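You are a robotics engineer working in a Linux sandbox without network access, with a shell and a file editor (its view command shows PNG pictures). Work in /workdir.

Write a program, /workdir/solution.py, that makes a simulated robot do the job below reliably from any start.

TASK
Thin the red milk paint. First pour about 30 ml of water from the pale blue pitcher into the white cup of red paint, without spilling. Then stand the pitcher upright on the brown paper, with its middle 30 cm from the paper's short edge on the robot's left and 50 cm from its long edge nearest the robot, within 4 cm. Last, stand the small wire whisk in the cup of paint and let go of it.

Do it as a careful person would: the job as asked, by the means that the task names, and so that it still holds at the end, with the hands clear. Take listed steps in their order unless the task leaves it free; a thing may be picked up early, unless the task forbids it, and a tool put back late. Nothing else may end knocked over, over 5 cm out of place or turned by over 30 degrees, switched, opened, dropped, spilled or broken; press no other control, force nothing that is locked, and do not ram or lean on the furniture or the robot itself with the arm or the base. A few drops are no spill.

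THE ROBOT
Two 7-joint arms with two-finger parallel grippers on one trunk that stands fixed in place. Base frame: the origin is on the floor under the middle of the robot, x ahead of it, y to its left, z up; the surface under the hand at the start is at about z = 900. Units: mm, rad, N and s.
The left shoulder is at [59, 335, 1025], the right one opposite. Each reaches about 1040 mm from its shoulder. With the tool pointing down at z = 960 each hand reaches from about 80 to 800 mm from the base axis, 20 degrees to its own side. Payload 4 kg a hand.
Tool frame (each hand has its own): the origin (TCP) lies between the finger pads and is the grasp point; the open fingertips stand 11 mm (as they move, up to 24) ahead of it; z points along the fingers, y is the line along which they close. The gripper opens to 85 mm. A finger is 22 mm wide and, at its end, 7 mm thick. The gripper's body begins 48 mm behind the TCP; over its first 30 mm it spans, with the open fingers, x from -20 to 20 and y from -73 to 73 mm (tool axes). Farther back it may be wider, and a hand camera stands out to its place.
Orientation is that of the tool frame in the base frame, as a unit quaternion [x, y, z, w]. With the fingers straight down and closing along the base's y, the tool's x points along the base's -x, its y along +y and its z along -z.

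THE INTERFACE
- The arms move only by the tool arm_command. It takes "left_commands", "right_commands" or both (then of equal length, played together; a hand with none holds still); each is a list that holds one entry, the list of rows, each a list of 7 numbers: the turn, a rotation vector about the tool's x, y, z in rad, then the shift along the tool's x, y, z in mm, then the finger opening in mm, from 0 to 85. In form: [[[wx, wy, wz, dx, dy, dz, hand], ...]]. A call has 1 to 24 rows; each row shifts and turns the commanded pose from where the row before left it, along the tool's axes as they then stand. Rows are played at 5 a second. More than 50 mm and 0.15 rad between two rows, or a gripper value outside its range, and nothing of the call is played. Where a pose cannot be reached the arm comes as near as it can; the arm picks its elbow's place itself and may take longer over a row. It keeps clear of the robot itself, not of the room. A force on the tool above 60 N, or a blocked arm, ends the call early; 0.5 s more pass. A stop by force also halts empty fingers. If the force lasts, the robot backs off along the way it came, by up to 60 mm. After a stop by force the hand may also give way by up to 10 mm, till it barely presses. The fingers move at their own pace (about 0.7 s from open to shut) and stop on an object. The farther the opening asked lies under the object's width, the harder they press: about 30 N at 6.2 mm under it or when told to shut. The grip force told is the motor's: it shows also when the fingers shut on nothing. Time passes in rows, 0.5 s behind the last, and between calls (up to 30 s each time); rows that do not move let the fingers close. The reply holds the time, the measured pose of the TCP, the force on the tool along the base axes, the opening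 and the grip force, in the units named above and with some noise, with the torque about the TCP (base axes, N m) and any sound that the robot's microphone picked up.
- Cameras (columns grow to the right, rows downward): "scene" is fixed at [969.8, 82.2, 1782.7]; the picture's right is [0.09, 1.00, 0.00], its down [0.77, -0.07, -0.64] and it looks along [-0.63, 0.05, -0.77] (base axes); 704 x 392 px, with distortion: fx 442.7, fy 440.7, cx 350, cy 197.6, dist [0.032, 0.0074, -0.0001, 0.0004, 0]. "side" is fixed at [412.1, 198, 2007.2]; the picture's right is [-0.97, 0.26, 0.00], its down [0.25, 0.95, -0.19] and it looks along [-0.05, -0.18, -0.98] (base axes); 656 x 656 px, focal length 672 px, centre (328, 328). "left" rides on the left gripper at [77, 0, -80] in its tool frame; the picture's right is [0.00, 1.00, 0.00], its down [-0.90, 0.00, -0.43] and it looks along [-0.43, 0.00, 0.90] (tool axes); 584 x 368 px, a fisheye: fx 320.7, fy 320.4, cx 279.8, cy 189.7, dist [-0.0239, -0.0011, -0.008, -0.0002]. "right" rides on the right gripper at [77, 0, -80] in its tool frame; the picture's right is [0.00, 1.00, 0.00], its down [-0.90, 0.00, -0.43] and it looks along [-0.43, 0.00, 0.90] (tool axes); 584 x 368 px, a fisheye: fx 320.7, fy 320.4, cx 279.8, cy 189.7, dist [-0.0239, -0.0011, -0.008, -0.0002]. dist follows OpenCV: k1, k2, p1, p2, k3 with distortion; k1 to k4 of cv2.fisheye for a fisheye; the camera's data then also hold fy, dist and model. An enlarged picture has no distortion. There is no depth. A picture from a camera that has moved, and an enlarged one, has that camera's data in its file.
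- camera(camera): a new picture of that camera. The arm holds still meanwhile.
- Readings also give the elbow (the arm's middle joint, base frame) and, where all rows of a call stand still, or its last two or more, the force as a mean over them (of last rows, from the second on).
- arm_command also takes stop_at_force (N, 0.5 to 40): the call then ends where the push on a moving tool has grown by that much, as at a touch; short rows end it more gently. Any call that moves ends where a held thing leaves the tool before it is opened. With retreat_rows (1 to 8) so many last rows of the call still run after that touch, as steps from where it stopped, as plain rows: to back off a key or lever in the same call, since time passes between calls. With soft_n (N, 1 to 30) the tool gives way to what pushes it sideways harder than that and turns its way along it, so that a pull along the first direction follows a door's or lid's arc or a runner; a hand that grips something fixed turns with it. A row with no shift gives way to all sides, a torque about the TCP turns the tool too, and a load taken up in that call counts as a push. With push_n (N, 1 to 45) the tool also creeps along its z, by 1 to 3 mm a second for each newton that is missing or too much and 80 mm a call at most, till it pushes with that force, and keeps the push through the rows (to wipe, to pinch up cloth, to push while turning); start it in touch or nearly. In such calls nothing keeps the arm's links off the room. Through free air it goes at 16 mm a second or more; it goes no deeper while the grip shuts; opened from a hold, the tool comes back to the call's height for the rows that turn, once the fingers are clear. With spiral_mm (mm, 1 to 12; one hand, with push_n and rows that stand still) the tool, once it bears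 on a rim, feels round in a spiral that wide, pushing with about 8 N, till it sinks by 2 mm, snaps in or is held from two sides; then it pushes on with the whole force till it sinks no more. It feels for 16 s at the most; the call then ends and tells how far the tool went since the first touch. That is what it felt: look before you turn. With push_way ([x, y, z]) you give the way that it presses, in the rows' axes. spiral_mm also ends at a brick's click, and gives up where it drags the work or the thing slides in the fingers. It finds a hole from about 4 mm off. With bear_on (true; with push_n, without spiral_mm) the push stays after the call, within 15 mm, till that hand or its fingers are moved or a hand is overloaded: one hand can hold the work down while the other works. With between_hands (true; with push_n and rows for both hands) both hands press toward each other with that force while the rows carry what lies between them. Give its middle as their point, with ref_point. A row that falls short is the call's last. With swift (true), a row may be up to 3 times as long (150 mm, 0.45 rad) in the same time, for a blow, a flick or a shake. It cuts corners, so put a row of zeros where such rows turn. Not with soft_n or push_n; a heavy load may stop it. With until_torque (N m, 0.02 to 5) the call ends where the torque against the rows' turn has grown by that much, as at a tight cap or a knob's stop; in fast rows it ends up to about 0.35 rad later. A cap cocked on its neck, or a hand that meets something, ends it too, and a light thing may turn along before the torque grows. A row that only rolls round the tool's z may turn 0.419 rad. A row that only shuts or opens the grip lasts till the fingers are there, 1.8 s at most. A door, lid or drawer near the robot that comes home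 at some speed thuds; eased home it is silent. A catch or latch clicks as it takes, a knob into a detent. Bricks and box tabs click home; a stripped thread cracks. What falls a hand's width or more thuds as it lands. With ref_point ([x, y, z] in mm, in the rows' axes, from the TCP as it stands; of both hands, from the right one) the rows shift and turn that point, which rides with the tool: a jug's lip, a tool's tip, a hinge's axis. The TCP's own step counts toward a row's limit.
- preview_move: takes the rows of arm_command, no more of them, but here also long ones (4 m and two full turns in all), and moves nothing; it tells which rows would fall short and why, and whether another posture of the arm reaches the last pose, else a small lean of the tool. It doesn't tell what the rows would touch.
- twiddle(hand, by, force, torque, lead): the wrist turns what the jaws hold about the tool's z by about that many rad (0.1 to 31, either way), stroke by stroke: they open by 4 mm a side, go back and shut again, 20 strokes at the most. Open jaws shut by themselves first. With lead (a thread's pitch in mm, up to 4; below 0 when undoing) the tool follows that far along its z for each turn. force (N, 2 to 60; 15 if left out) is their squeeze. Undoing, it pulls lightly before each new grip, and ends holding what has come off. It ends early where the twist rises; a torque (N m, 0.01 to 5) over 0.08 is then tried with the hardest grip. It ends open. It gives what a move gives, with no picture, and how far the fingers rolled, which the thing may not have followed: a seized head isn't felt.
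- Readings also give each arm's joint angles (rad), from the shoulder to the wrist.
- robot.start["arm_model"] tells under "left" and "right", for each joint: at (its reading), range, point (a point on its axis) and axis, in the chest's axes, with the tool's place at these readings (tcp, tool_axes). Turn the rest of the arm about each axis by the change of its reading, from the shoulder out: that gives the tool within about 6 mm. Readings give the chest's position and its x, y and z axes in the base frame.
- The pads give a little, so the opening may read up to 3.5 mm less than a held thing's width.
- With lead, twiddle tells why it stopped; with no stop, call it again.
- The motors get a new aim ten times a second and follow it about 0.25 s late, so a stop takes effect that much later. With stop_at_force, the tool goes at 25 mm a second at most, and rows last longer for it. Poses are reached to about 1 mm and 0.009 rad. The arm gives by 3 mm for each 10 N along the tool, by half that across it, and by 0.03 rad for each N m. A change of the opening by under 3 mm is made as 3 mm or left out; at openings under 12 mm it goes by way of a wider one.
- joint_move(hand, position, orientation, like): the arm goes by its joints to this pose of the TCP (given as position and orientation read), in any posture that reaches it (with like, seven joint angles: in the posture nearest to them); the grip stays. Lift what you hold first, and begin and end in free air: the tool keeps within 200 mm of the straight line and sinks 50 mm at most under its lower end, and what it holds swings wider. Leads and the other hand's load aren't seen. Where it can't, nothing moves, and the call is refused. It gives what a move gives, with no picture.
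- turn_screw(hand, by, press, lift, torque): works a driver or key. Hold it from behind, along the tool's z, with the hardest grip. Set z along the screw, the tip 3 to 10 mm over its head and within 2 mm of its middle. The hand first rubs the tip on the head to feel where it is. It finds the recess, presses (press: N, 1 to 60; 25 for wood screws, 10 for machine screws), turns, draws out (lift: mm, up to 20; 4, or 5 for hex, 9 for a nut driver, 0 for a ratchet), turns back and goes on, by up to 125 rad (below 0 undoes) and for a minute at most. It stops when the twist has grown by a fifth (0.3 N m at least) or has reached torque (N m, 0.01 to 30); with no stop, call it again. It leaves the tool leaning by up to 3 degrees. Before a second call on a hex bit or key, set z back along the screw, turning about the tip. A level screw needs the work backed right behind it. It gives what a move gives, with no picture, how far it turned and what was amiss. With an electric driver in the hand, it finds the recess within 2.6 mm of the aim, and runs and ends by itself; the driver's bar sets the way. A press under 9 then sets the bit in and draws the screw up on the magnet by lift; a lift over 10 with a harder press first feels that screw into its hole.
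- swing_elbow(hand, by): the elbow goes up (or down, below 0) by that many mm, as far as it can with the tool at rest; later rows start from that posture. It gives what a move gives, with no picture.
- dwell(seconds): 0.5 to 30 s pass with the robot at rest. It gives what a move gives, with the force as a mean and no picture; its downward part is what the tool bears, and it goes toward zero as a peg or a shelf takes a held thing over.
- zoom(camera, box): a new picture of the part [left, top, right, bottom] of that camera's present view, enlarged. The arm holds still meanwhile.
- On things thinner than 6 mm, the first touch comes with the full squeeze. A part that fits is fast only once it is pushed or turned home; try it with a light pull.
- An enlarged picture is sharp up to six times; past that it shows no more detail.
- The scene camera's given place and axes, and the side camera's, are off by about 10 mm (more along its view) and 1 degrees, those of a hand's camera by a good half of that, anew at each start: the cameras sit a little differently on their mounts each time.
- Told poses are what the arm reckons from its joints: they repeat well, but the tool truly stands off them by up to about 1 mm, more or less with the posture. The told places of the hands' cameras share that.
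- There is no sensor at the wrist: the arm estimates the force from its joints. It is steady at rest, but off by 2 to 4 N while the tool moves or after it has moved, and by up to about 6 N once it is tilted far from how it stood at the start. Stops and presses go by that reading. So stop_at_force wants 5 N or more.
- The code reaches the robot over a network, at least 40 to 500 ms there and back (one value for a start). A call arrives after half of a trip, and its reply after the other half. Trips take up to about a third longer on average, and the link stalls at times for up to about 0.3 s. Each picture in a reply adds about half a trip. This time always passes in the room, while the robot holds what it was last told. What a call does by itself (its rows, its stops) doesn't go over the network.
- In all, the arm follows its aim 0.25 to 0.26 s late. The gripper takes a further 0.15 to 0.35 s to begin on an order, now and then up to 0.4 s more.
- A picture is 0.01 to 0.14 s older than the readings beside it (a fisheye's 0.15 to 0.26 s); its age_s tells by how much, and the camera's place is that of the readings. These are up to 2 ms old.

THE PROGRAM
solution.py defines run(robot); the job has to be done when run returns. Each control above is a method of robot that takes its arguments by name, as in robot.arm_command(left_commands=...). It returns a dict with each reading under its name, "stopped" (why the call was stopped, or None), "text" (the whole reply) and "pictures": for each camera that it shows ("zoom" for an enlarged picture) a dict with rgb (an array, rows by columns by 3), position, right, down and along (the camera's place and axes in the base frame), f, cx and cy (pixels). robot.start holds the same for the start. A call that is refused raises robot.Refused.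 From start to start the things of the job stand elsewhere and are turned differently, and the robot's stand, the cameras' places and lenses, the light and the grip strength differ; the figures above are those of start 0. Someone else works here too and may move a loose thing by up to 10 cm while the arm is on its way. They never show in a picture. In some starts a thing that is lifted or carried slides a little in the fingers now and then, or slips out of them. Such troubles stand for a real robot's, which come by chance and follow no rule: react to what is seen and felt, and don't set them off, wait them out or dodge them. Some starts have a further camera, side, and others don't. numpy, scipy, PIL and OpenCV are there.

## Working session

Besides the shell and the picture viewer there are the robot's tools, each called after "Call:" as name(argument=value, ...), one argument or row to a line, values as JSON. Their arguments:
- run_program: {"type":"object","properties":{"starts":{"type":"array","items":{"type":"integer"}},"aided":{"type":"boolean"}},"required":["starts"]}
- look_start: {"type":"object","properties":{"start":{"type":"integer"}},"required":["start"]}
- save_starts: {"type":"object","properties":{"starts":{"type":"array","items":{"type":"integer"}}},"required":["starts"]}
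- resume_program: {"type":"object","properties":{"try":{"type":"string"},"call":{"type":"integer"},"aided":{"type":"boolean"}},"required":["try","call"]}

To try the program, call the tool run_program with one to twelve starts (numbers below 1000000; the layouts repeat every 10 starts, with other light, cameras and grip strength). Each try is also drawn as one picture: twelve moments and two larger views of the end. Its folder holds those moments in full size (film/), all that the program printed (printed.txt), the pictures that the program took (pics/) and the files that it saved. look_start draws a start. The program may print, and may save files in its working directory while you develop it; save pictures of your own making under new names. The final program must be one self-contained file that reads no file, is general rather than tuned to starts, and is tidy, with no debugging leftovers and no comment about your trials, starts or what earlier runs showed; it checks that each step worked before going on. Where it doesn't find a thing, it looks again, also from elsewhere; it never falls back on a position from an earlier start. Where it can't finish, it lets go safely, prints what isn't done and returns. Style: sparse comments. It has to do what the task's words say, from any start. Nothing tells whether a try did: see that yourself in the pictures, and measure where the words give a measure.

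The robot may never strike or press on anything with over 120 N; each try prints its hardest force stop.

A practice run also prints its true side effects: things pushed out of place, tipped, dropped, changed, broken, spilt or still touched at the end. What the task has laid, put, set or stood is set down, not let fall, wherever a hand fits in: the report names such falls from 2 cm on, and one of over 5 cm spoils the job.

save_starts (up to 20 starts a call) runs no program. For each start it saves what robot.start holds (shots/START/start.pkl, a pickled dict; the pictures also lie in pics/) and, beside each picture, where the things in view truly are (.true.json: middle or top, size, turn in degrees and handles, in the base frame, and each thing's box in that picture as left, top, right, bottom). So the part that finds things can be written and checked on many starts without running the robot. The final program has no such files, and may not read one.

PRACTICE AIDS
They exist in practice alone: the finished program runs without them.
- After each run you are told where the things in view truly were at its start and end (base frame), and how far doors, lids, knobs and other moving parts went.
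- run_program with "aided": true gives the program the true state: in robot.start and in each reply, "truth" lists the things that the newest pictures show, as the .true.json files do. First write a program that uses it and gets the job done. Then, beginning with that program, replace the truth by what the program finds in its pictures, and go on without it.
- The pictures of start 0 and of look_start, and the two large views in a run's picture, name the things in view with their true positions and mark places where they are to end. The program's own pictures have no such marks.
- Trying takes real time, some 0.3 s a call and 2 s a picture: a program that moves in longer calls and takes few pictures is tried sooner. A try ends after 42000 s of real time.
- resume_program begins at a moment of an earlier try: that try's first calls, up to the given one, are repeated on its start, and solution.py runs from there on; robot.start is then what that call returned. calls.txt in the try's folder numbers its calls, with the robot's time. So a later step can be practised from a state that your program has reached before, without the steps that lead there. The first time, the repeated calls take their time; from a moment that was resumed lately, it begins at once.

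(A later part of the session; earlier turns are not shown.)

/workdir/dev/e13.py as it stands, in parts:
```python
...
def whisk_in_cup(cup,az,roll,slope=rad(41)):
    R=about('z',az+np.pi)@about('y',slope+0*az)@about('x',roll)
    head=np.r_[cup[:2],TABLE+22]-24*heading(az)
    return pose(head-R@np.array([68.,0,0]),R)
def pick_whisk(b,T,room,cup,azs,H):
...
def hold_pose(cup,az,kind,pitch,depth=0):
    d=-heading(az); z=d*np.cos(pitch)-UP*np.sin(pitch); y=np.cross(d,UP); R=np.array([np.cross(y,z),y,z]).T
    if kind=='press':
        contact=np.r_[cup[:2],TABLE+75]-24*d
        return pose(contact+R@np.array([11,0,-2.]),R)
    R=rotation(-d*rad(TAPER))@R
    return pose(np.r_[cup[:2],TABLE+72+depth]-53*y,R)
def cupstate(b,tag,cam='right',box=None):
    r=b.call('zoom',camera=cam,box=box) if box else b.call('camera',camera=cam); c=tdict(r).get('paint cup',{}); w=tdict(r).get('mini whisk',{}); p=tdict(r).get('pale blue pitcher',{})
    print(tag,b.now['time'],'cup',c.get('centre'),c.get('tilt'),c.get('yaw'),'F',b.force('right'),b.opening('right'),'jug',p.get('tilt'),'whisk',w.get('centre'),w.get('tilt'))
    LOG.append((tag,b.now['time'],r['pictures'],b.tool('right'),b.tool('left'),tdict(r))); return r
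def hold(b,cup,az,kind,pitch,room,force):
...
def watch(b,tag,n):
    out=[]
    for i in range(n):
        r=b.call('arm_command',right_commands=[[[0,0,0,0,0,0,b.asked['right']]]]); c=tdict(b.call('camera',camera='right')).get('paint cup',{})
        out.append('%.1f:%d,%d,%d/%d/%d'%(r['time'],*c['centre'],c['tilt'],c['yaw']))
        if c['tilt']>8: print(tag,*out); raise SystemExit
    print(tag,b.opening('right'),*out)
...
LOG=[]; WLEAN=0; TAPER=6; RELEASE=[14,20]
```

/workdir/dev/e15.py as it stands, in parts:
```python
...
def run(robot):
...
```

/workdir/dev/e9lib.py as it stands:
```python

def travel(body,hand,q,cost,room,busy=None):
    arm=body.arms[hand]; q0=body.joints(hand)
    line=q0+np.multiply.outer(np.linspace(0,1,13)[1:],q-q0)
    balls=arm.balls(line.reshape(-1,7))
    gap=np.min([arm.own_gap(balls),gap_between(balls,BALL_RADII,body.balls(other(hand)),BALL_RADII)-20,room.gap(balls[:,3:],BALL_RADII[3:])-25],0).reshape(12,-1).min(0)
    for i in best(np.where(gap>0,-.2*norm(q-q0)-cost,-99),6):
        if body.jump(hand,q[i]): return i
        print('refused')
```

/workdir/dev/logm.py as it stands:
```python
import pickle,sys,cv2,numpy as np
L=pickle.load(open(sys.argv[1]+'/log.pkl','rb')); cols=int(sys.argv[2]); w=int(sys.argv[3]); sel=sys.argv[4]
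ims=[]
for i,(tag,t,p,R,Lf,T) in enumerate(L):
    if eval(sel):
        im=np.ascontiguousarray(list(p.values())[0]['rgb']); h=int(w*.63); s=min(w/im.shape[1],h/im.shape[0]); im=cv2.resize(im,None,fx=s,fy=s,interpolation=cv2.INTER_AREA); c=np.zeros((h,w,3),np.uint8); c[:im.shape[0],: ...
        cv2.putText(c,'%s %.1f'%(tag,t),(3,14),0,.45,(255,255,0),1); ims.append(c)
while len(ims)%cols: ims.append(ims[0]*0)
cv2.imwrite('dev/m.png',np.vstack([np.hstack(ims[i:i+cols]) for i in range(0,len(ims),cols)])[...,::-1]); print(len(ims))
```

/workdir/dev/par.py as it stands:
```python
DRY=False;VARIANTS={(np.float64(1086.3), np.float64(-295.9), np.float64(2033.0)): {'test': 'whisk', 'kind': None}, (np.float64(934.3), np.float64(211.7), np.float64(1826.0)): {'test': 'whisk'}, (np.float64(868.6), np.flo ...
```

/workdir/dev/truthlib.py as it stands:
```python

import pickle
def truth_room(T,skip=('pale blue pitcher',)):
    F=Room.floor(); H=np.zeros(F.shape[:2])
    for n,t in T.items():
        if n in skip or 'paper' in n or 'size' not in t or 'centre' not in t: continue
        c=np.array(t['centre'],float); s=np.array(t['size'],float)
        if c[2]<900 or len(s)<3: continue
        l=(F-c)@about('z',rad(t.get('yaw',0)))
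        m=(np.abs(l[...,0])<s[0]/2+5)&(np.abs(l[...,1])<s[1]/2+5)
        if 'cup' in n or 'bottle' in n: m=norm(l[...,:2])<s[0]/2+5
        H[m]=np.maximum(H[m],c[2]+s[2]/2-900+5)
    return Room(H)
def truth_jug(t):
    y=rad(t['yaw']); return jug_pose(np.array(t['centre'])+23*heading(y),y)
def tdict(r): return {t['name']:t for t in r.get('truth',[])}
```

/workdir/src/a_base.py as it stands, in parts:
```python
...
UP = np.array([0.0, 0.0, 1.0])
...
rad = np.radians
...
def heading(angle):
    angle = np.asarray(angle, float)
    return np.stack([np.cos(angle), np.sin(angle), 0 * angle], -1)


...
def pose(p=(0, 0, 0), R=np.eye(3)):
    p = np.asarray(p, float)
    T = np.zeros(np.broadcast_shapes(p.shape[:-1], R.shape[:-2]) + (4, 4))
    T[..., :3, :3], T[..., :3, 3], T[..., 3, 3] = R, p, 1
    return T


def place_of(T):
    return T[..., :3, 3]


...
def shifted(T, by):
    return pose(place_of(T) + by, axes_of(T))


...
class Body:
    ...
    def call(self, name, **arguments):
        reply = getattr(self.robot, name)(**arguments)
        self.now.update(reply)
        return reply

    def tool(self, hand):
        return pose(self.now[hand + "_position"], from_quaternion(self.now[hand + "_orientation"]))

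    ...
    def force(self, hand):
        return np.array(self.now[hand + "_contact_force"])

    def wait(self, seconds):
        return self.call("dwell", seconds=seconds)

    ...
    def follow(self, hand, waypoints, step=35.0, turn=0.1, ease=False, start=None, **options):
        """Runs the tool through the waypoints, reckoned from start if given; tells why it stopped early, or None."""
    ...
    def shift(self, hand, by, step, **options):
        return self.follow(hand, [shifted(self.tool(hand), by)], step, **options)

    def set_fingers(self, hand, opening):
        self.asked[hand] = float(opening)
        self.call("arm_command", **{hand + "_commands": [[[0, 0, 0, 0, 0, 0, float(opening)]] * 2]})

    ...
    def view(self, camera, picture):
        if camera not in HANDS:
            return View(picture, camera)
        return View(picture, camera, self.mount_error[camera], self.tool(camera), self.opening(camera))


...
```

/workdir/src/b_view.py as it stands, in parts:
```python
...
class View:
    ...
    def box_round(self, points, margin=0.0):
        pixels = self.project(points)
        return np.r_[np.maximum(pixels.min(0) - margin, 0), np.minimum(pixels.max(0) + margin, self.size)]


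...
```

View /workdir/dev/m.png

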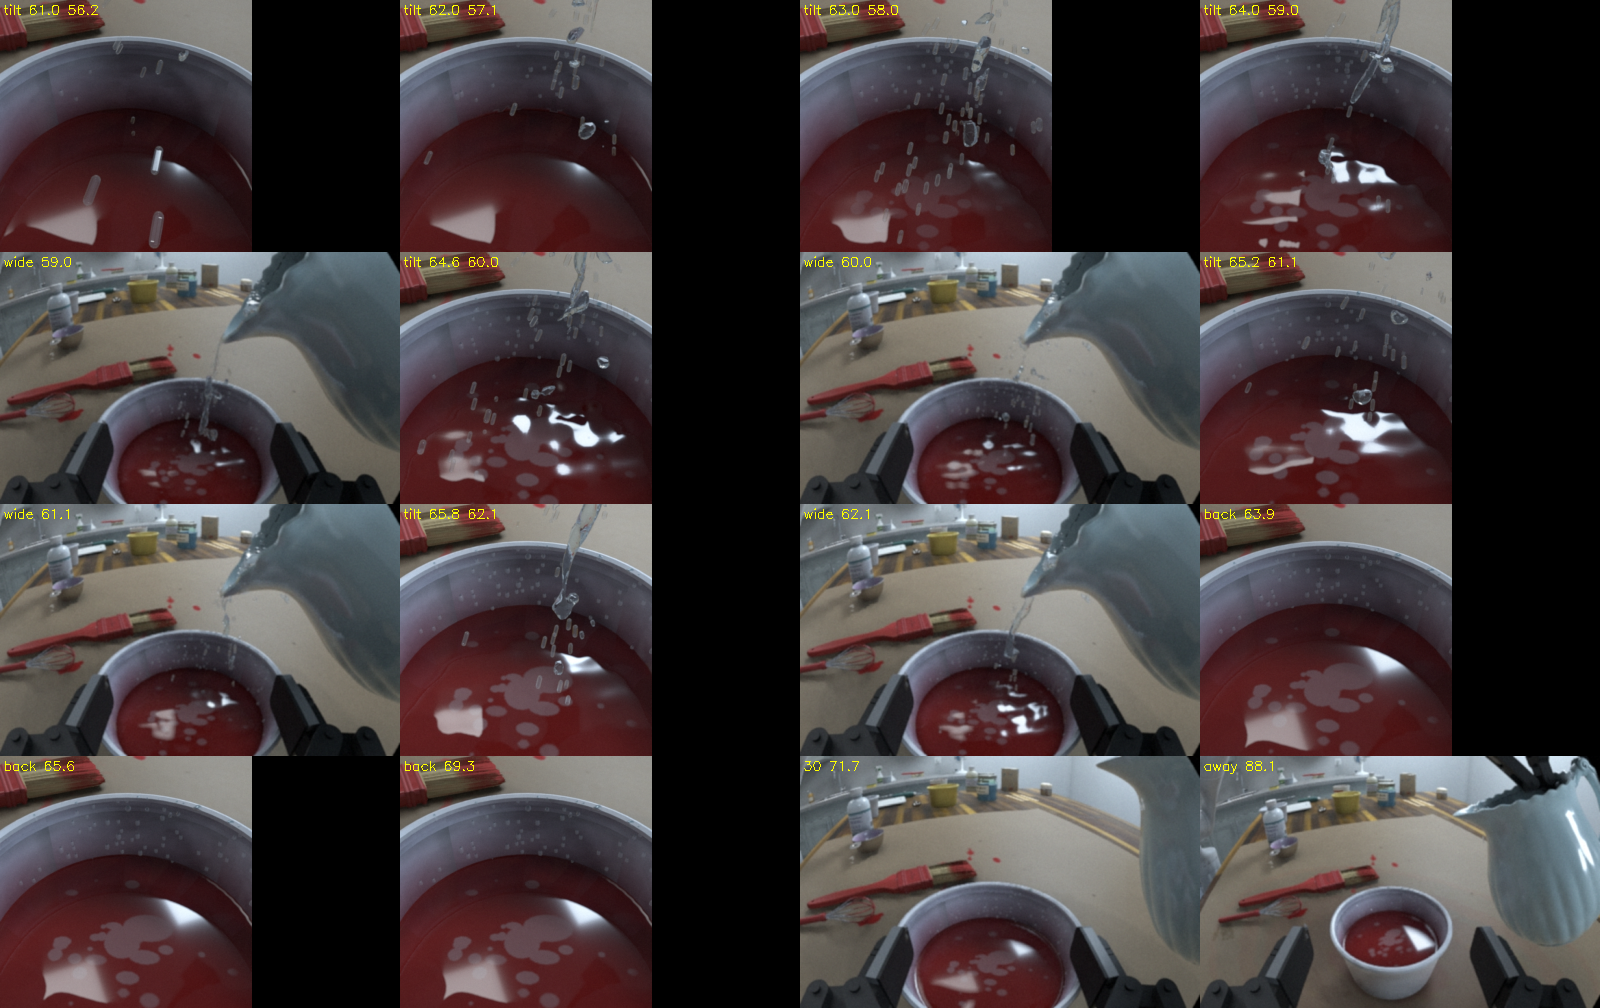

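```bash
cd /workdir; python dev/logm.py runs/026_start94 4 400 "t>71.5"; cp dev/m.png dev/m1.png; python dev/logm.py runs/026_start74 4 400 "t>50.5"; cp dev/m.png dev/m2.png; python dev/logm.py runs/026_start34 4 400 "t>59 and (tag=='wide' and i%4==0 or t<62 or t>82)"; cp dev/m.png dev/m3.png
```

```text
16
16
16
```

View /workdir/dev/m1.png

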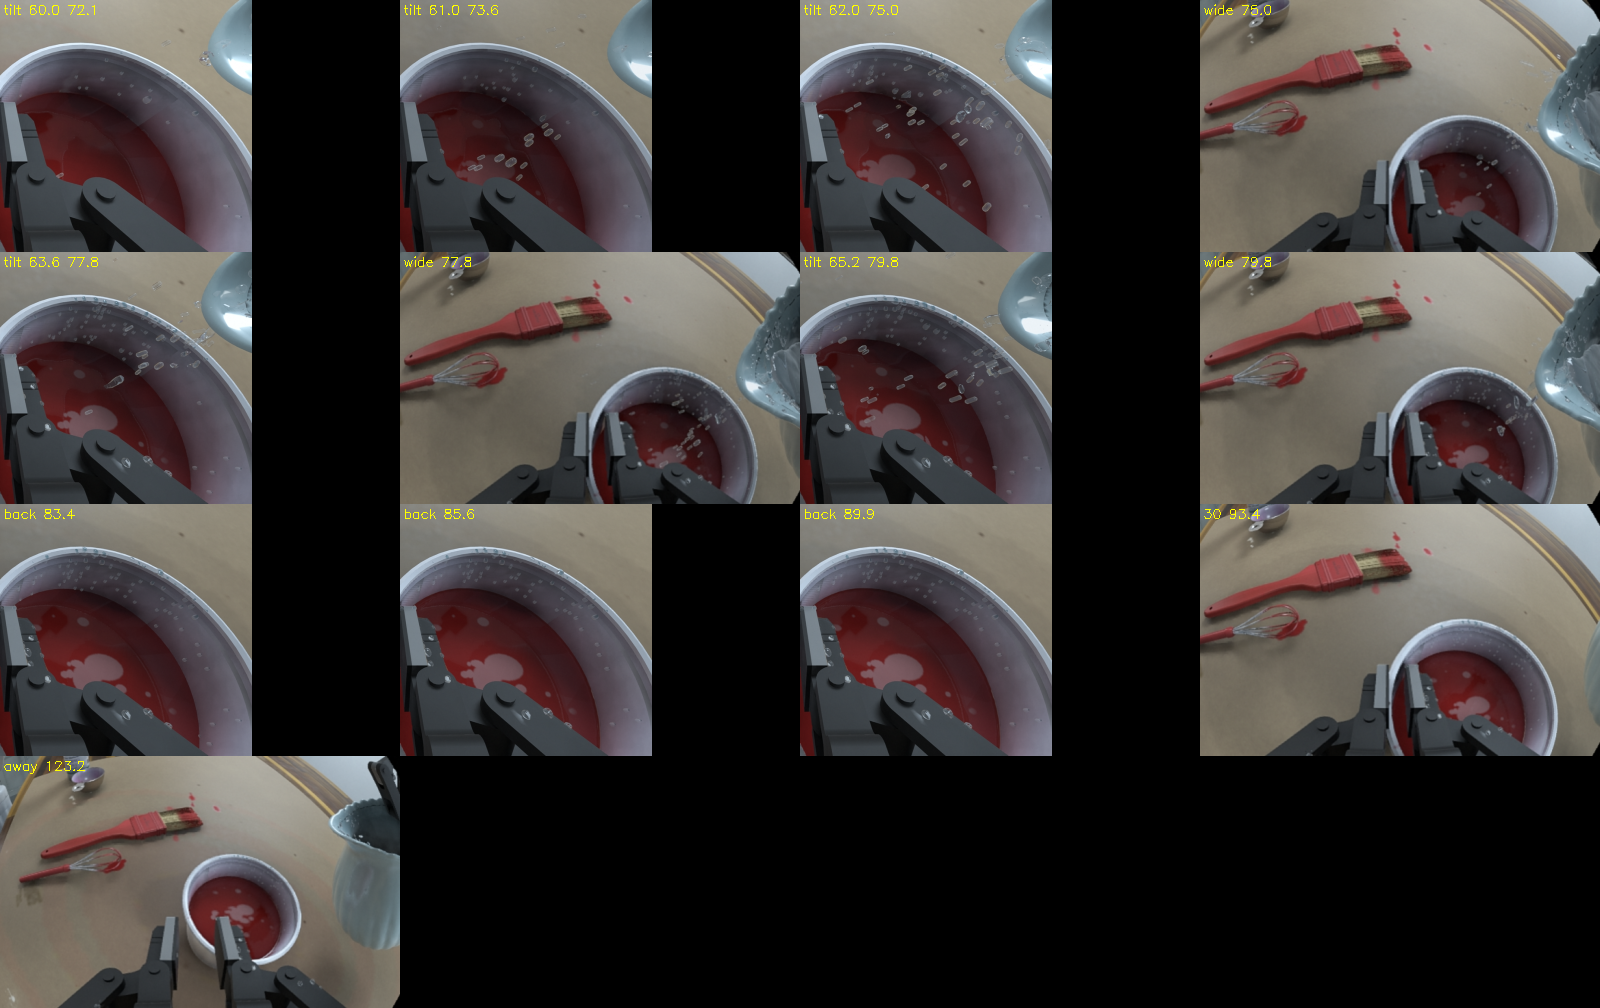

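View /workdir/dev/m3.png

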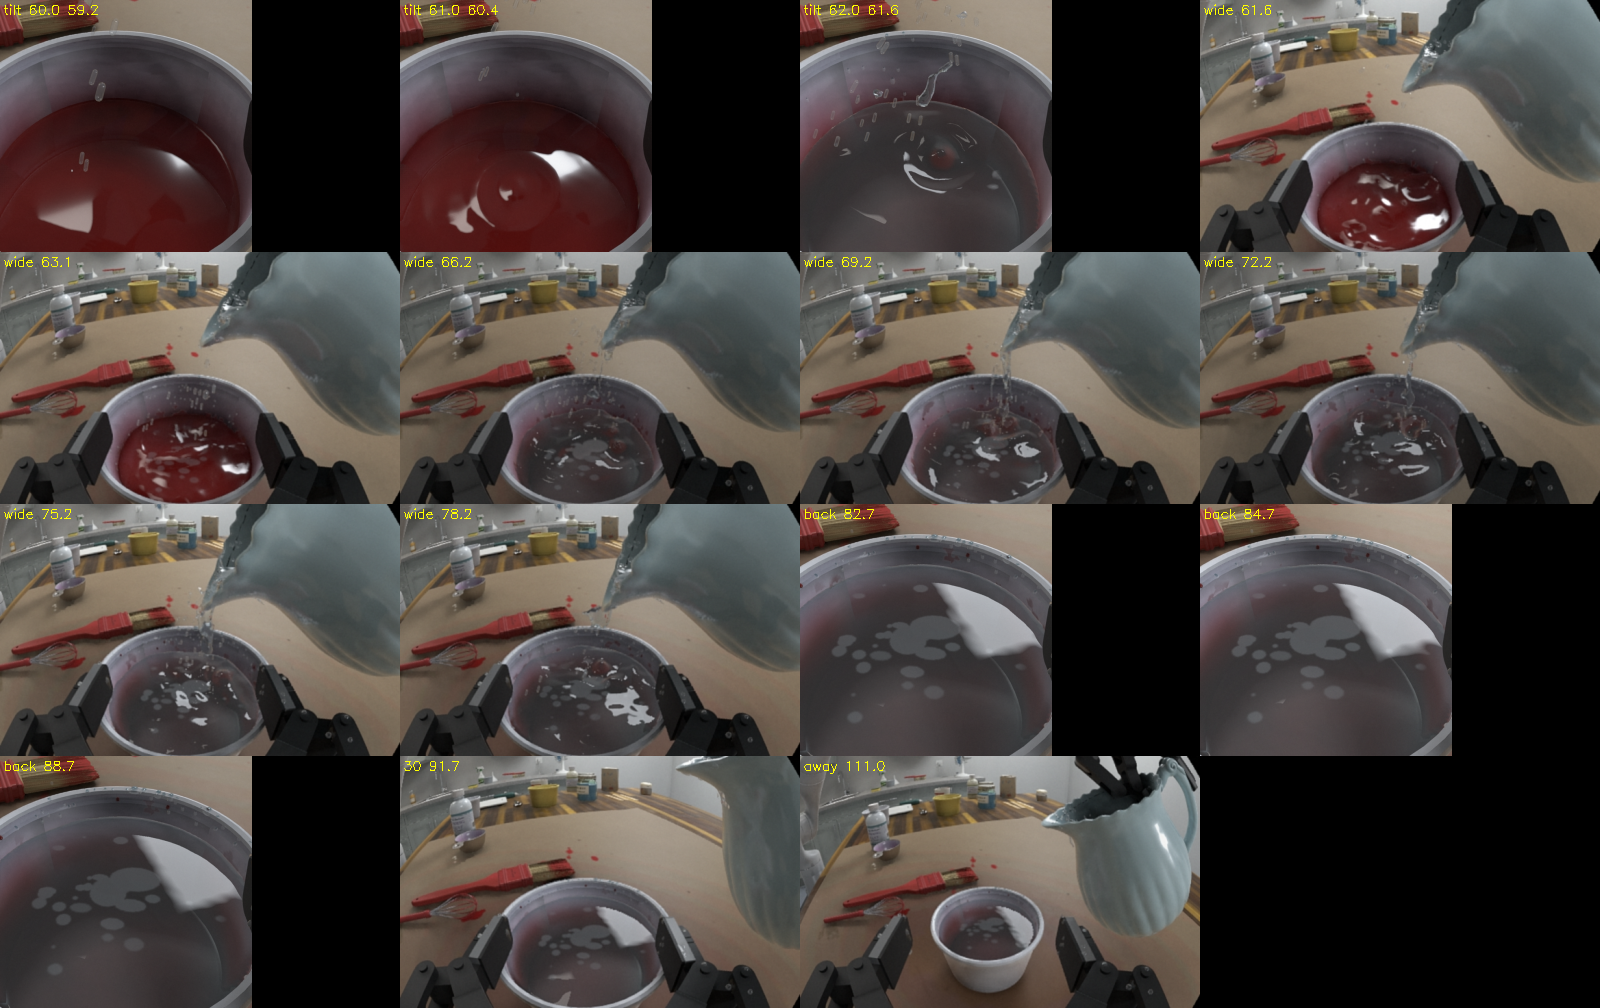

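```bash
cd /workdir; python - <<'E'
import cv2,glob,numpy as np
ims=[]
for n in (44,74,84,94,34,4):
    im=cv2.imread(f'runs/026_start{n}/film.png'); h=im.shape[0]; print(im.shape)
    ims.append(cv2.resize(im[600:],None,fx=.65,fy=.65,interpolation=cv2.INTER_AREA))
H=max(i.shape[0] for i in ims); ims=[np.pad(i,((0,H-i.shape[0]),(0,0),(0,0))) for i in ims]
cv2.imwrite('dev/m1.png',np.vstack([np.hstack(ims[i:i+2]) for i in (0,2,4)]))
E
python dev/logm.py runs/026_start14 4 400 "t>38"; cp dev/m.png dev/m2.png; python dev/logm.py runs/026_start4 4 400 "t>22"
```

```text
(1000, 1280, 3)
(1000, 1280, 3)
(1000, 1280, 3)
(1000, 1280, 3)
(1000, 1280, 3)
(1000, 1280, 3)
12
8
```

View /workdir/dev/m1.png

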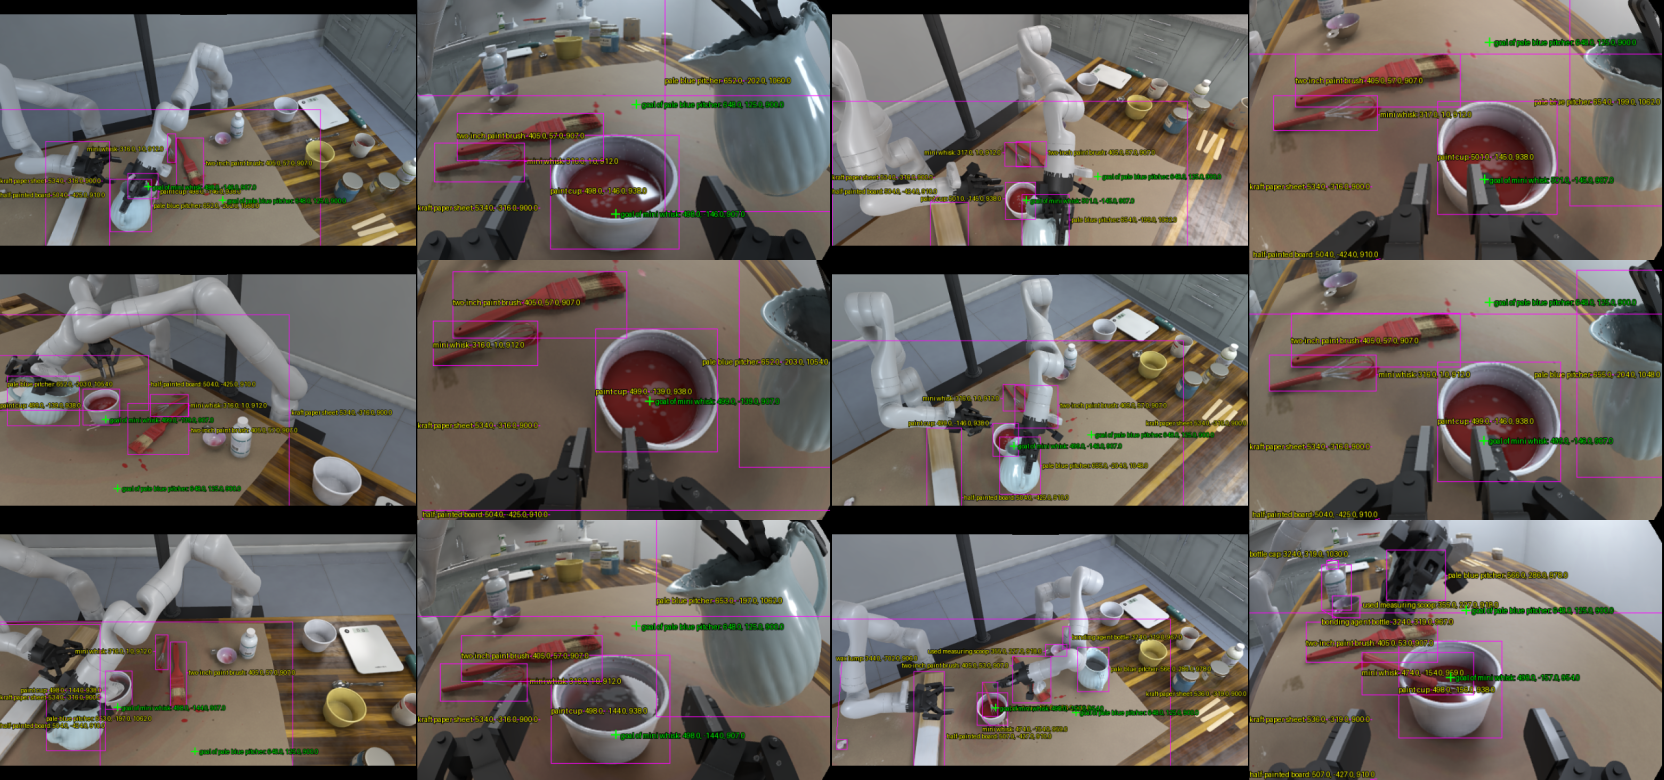

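View /workdir/dev/m.png

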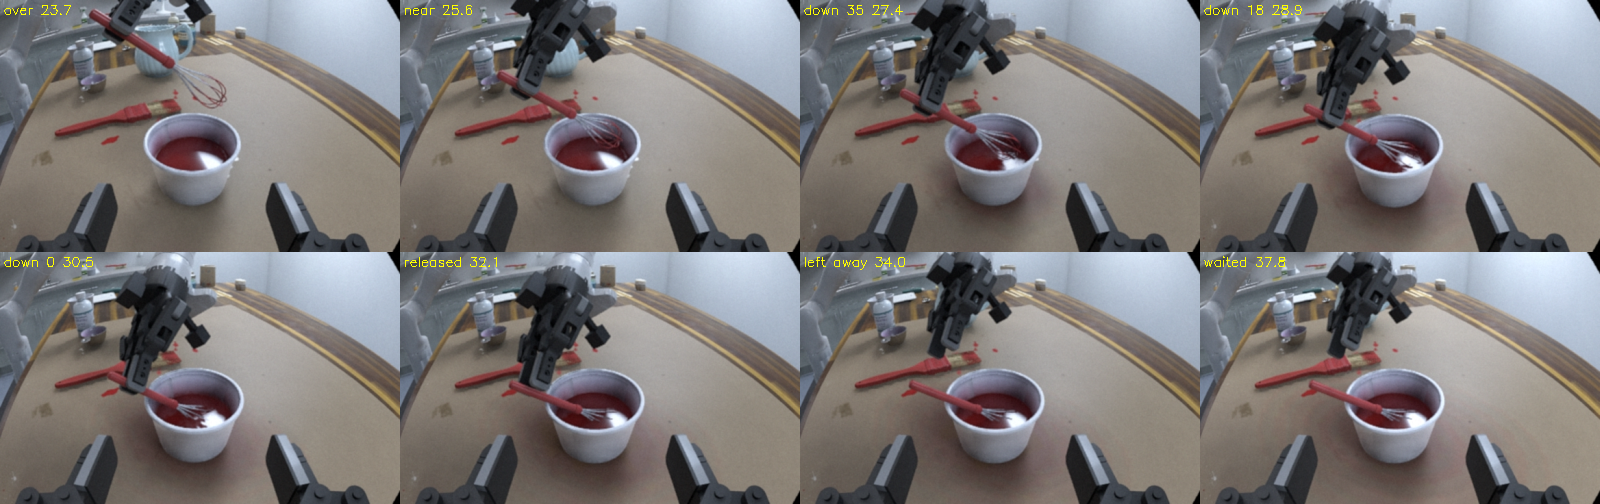

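```bash
cd /workdir; python dev/logm.py runs/026_start44 2 800 "tag=='wide'"; cp dev/m.png dev/m1.png
```

```text
4
```

View /workdir/dev/m1.png

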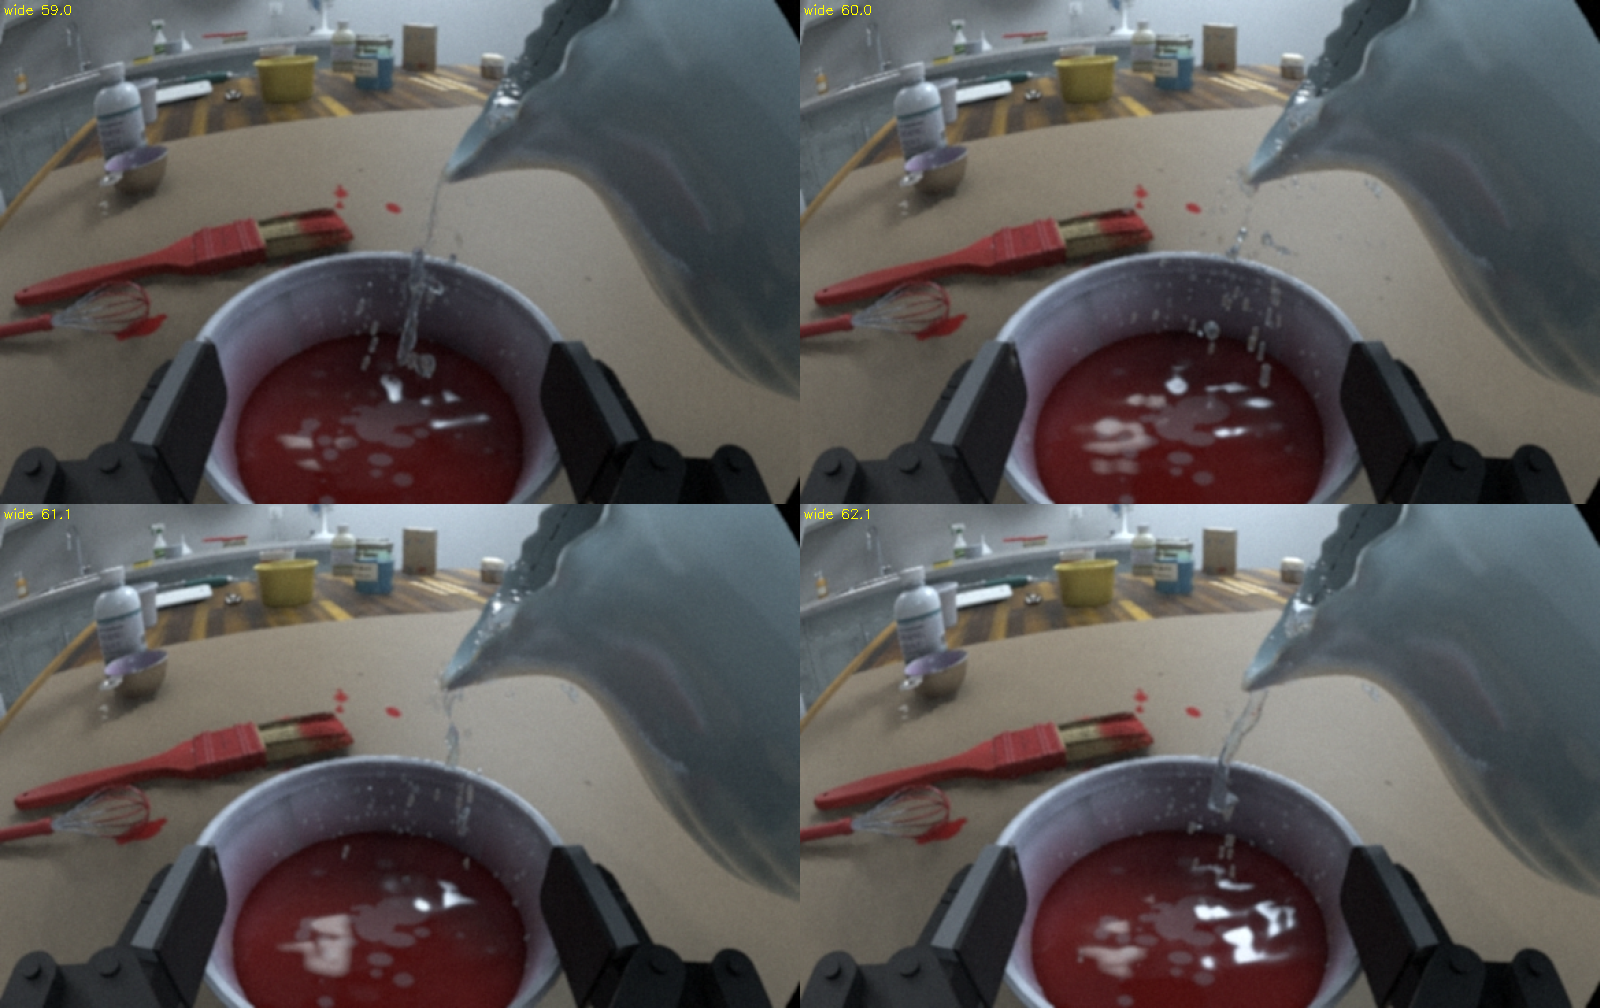

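View /workdir/dev/m2.png

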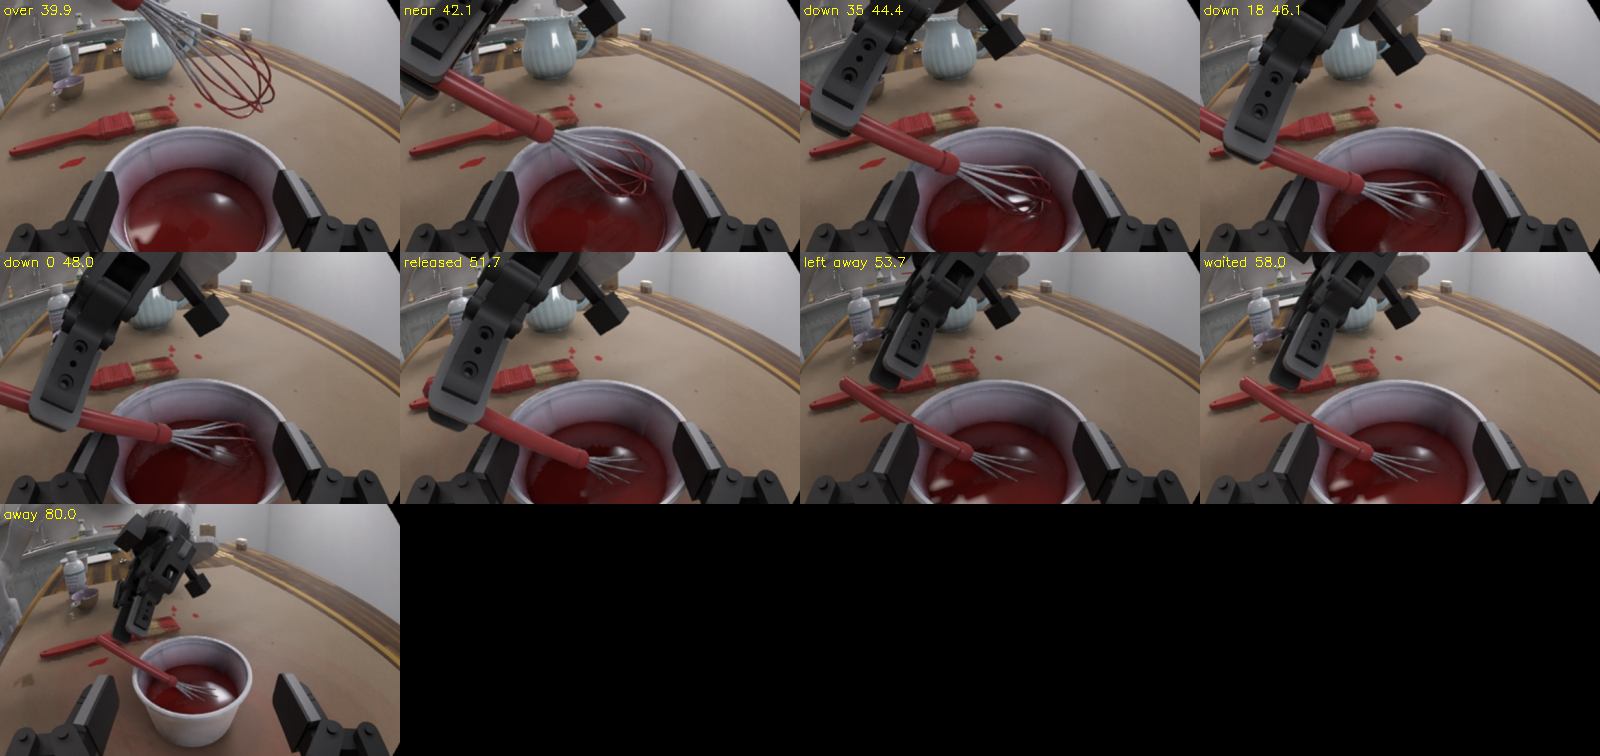

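```bash
cd /workdir; cat > dev/halo.py <<'E'
import pickle,sys,cv2,numpy as np
def get(run,sel,ref):
    L=pickle.load(open(run+'/log.pkl','rb')); out=[]
    f=lambda p: cv2.GaussianBlur(list(p.values())[0]['rgb'].astype(np.float32),(0,0),2)+3
    r=f([l for l in L if l[0]==ref][-1][2])
    for i,(tag,t,p,*_) in enumerate(L):
        if 'zoom' not in p and eval(sel):
            a=f(p); d=np.log(a/r); rg=d[...,0]-d[...,1]
            im=np.stack([128+rg*1200,128+d[...,1]*500,128+d[...,1]*500],-1); im=cv2.resize(np.clip(im,0,255).astype(np.uint8),(320,202),interpolation=cv2.INTER_AREA)
            cv2.putText(im,'%s %s %.1f'%(run[-7:],tag,t),(3,14),0,.45,(255,255,0),1); out.append(im)
    return out
if __name__=='__main__':
    ims=get('runs/026_start14','38<t<60','held')+get('runs/026_start4','t>25','over')+get('runs/026_start44','t>55 and t<80','45')+get('runs/026_start94','t>55 and t<100','45')+get('runs/026_start84','t>55 and t<100','45')+get('runs/026_start74','t>50 and t<80','45')
    while len(ims)%5: ims.append(ims[0]*0)
    cv2.imwrite('dev/m.png',np.vstack([np.hstack(ims[i:i+5]) for i in range(0,len(ims),5)])[...,::-1])
E
python dev/halo.py
```

```text
(no output)
```

View /workdir/dev/m.png

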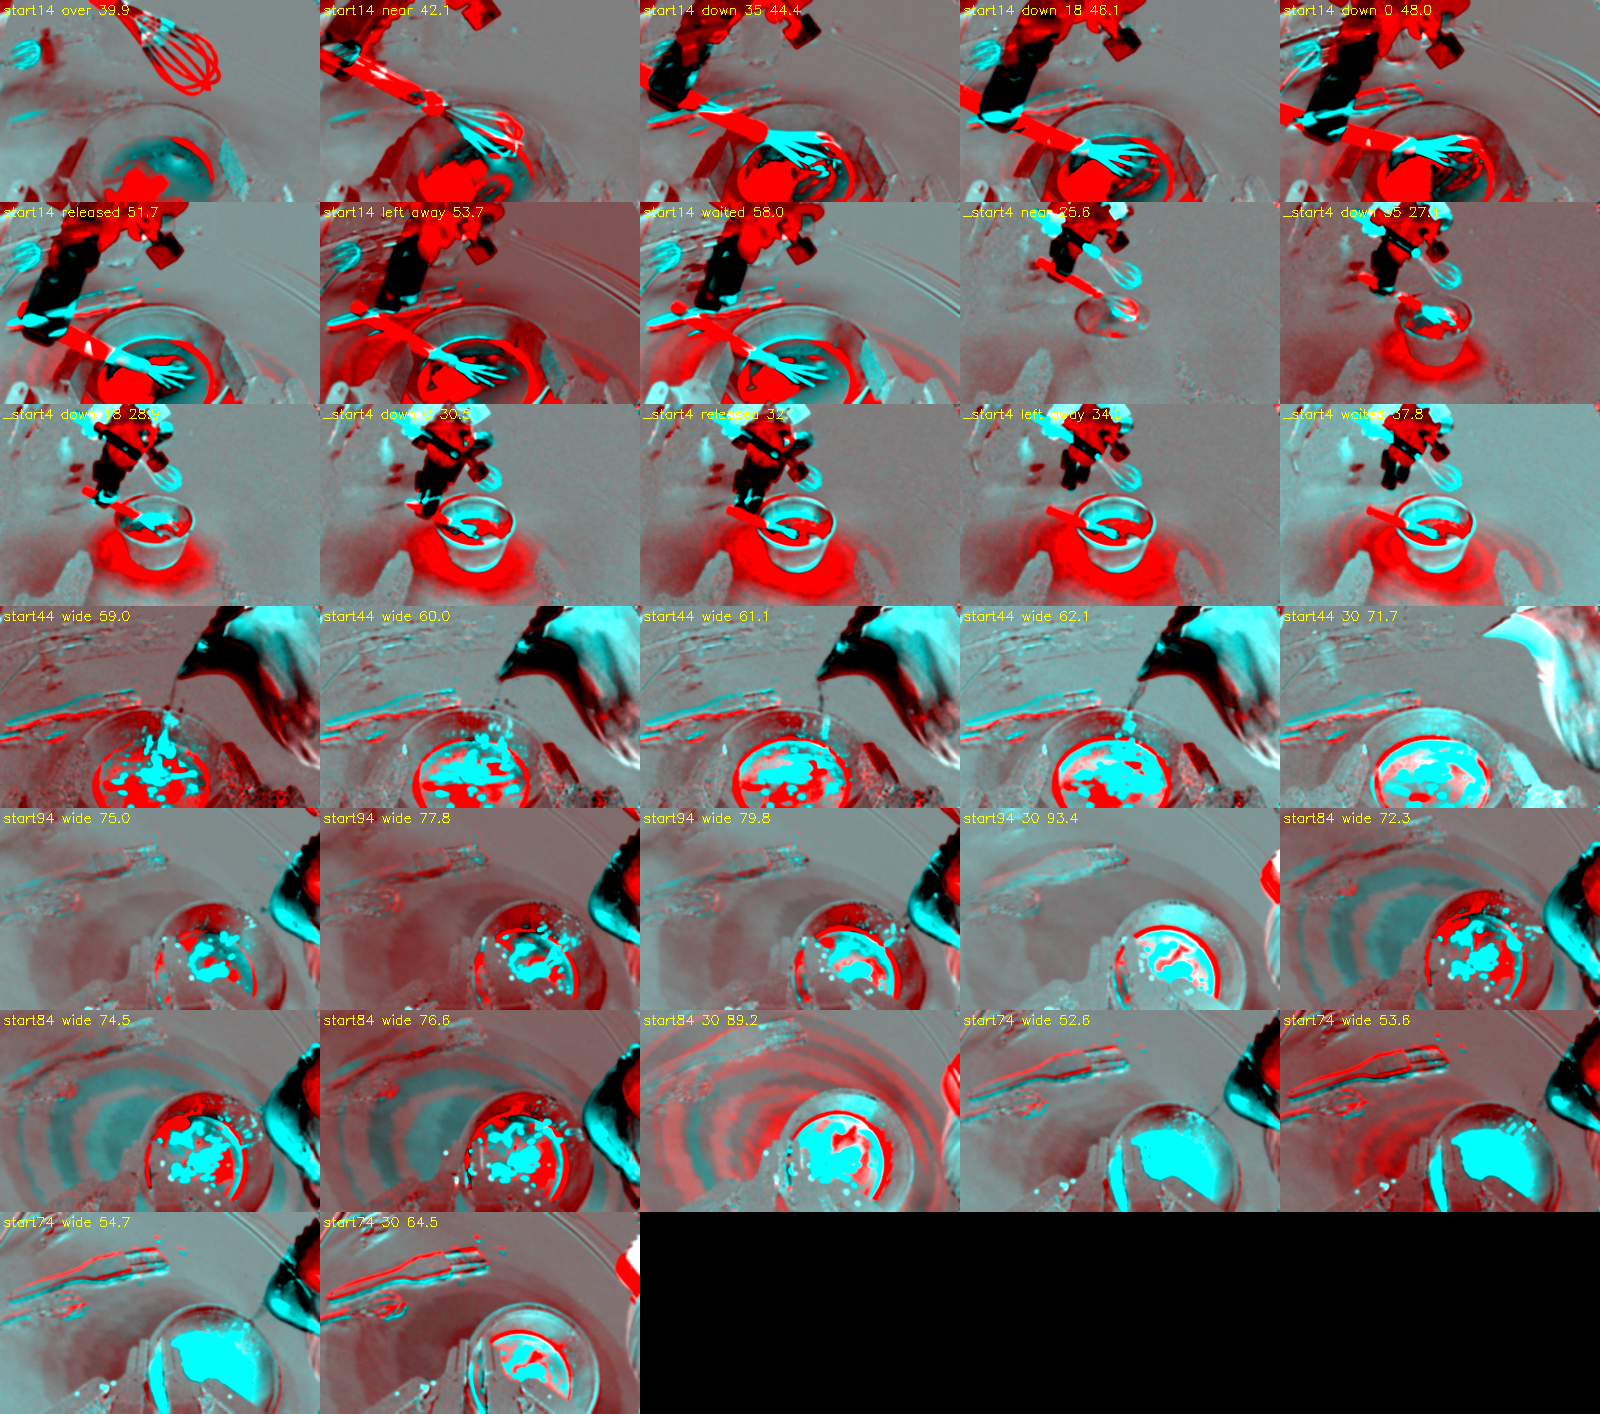

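```bash
cd /workdir; cat > dev/e16.py <<'E'

import time
def scene(b,tag,cup):
    v=b.view('scene',robot_start['pictures']['scene']); r=b.call('zoom',camera='scene',box=[int(x) for x in v.box_round(cup[None],90)]); LOG.append(('S'+tag,b.now['time'],r['pictures'],None,None,None))
def whisk_test(b,T,room,cup,V):
    az=rad(V['az'])
    if V['dips']: g,waz,roll=pick_whisk(b,T,room,cup,rad(np.arange(0,141,20.)),hold_pose(cup,az,'press',rad(8)))
    scene(b,'0',cup)
    H=hold(b,cup,az,'press',rad(8),room,V['force'])
    cup=np.array(cupstate(b,'ref')['truth'] and tdict(b.now)['paint cup']['centre'],float)
    for n in range(V['presses']):
        b.shift('right',(place_of(b.tool('right'))[2]-place_of(H)[2]+4)*UP,V['up']); watch(b,'eased',3); cupstate(b,'eased')
        f0=b.force('right')[2]; b.shift('right',-3*UP,2)
        for k in range(12):
            b.shift('right',-1.5*UP,2)
            if b.force('right')[2]-f0>V['force']: break
        H=shifted(b.tool('right'),-(k+1)*1.2*UP); cupstate(b,'again')
    if V['dips']:
        W=whisk_in_cup(cup,waz,roll)@g; assert not b.follow('left',[shifted(W,110*UP)],step=25); b.follow('left',[shifted(W,55*UP)],step=12); cupstate(b,'near')
        for n in range(V['dips']):
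            if n: b.follow('left',[shifted(W,55*UP)],step=8); b.wait(4); cupstate(b,'up')
            for dz in(30,15,3):
                b.follow('left',[shifted(W,dz*UP)],step=V['step']); cupstate(b,'down %d'%dz); print(b.force('left'))
            b.wait(2); cupstate(b,'in')
        b.set_fingers('left',25); cupstate(b,'released'); b.follow('left',[W@pose([0,0,-50])],step=12); cupstate(b,'left away'); b.wait(5); cupstate(b,'waited'); scene(b,'1',cup)
    b.shift('right',(place_of(b.tool('right'))[2]-place_of(H)[2]+4)*UP,V['up']); watch(b,'eased',4); cupstate(b,'eased')
    b.follow('right',[shifted(H,50*UP+70*heading(az))],step=10); cupstate(b,'away'); b.wait(3); cupstate(b,'end'); scene(b,'2',cup)
def run(robot):
    global T0,robot_start
    T0=time.time(); robot_start=robot.start
    V=dict(az=250,force=17,dips=0,presses=0,step=6,up=1.); V.update(VARIANTS[tuple(robot.start['pictures']['scene']['position'])]); print(V)
    b=Body(robot); T=tdict(robot.start); T.update(tdict(b.call('camera',camera='side' if 'side' in robot.start['pictures'] else 'scene')))
    room=truth_room(T,()); cup=np.array(T['paint cup']['centre'],float)
    try: whisk_test(b,T,room,cup,V)
    finally: pickle.dump(LOG,open('log.pkl','wb')); print('real minutes',(time.time()-T0)/60)
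E
cat > dev/mkvar.py <<'E'
import pickle,sys
V=eval(sys.argv[1])
print('VARIANTS='+repr({tuple(map(float,pickle.load(open(f'shots/{n}/start.pkl','rb'))['pictures']['scene']['position'])):v for n,v in V.items()}))
E
python dev/mkvar.py "{4:dict(dips=1),14:dict(dips=6),24:dict(presses=6),34:dict(dips=1,step=2,up=.4),44:dict(presses=6,up=5),74:dict(presses=6,up=.4),84:dict(dips=1,force=28,up=5)}" > dev/par.py; dev/mk.sh src/a_base.py src/b_view.py src/d_plan.py dev/truthlib.py dev/e9lib.py dev/e13.py dev/par.py dev/e16.py
```

```text
ok
```

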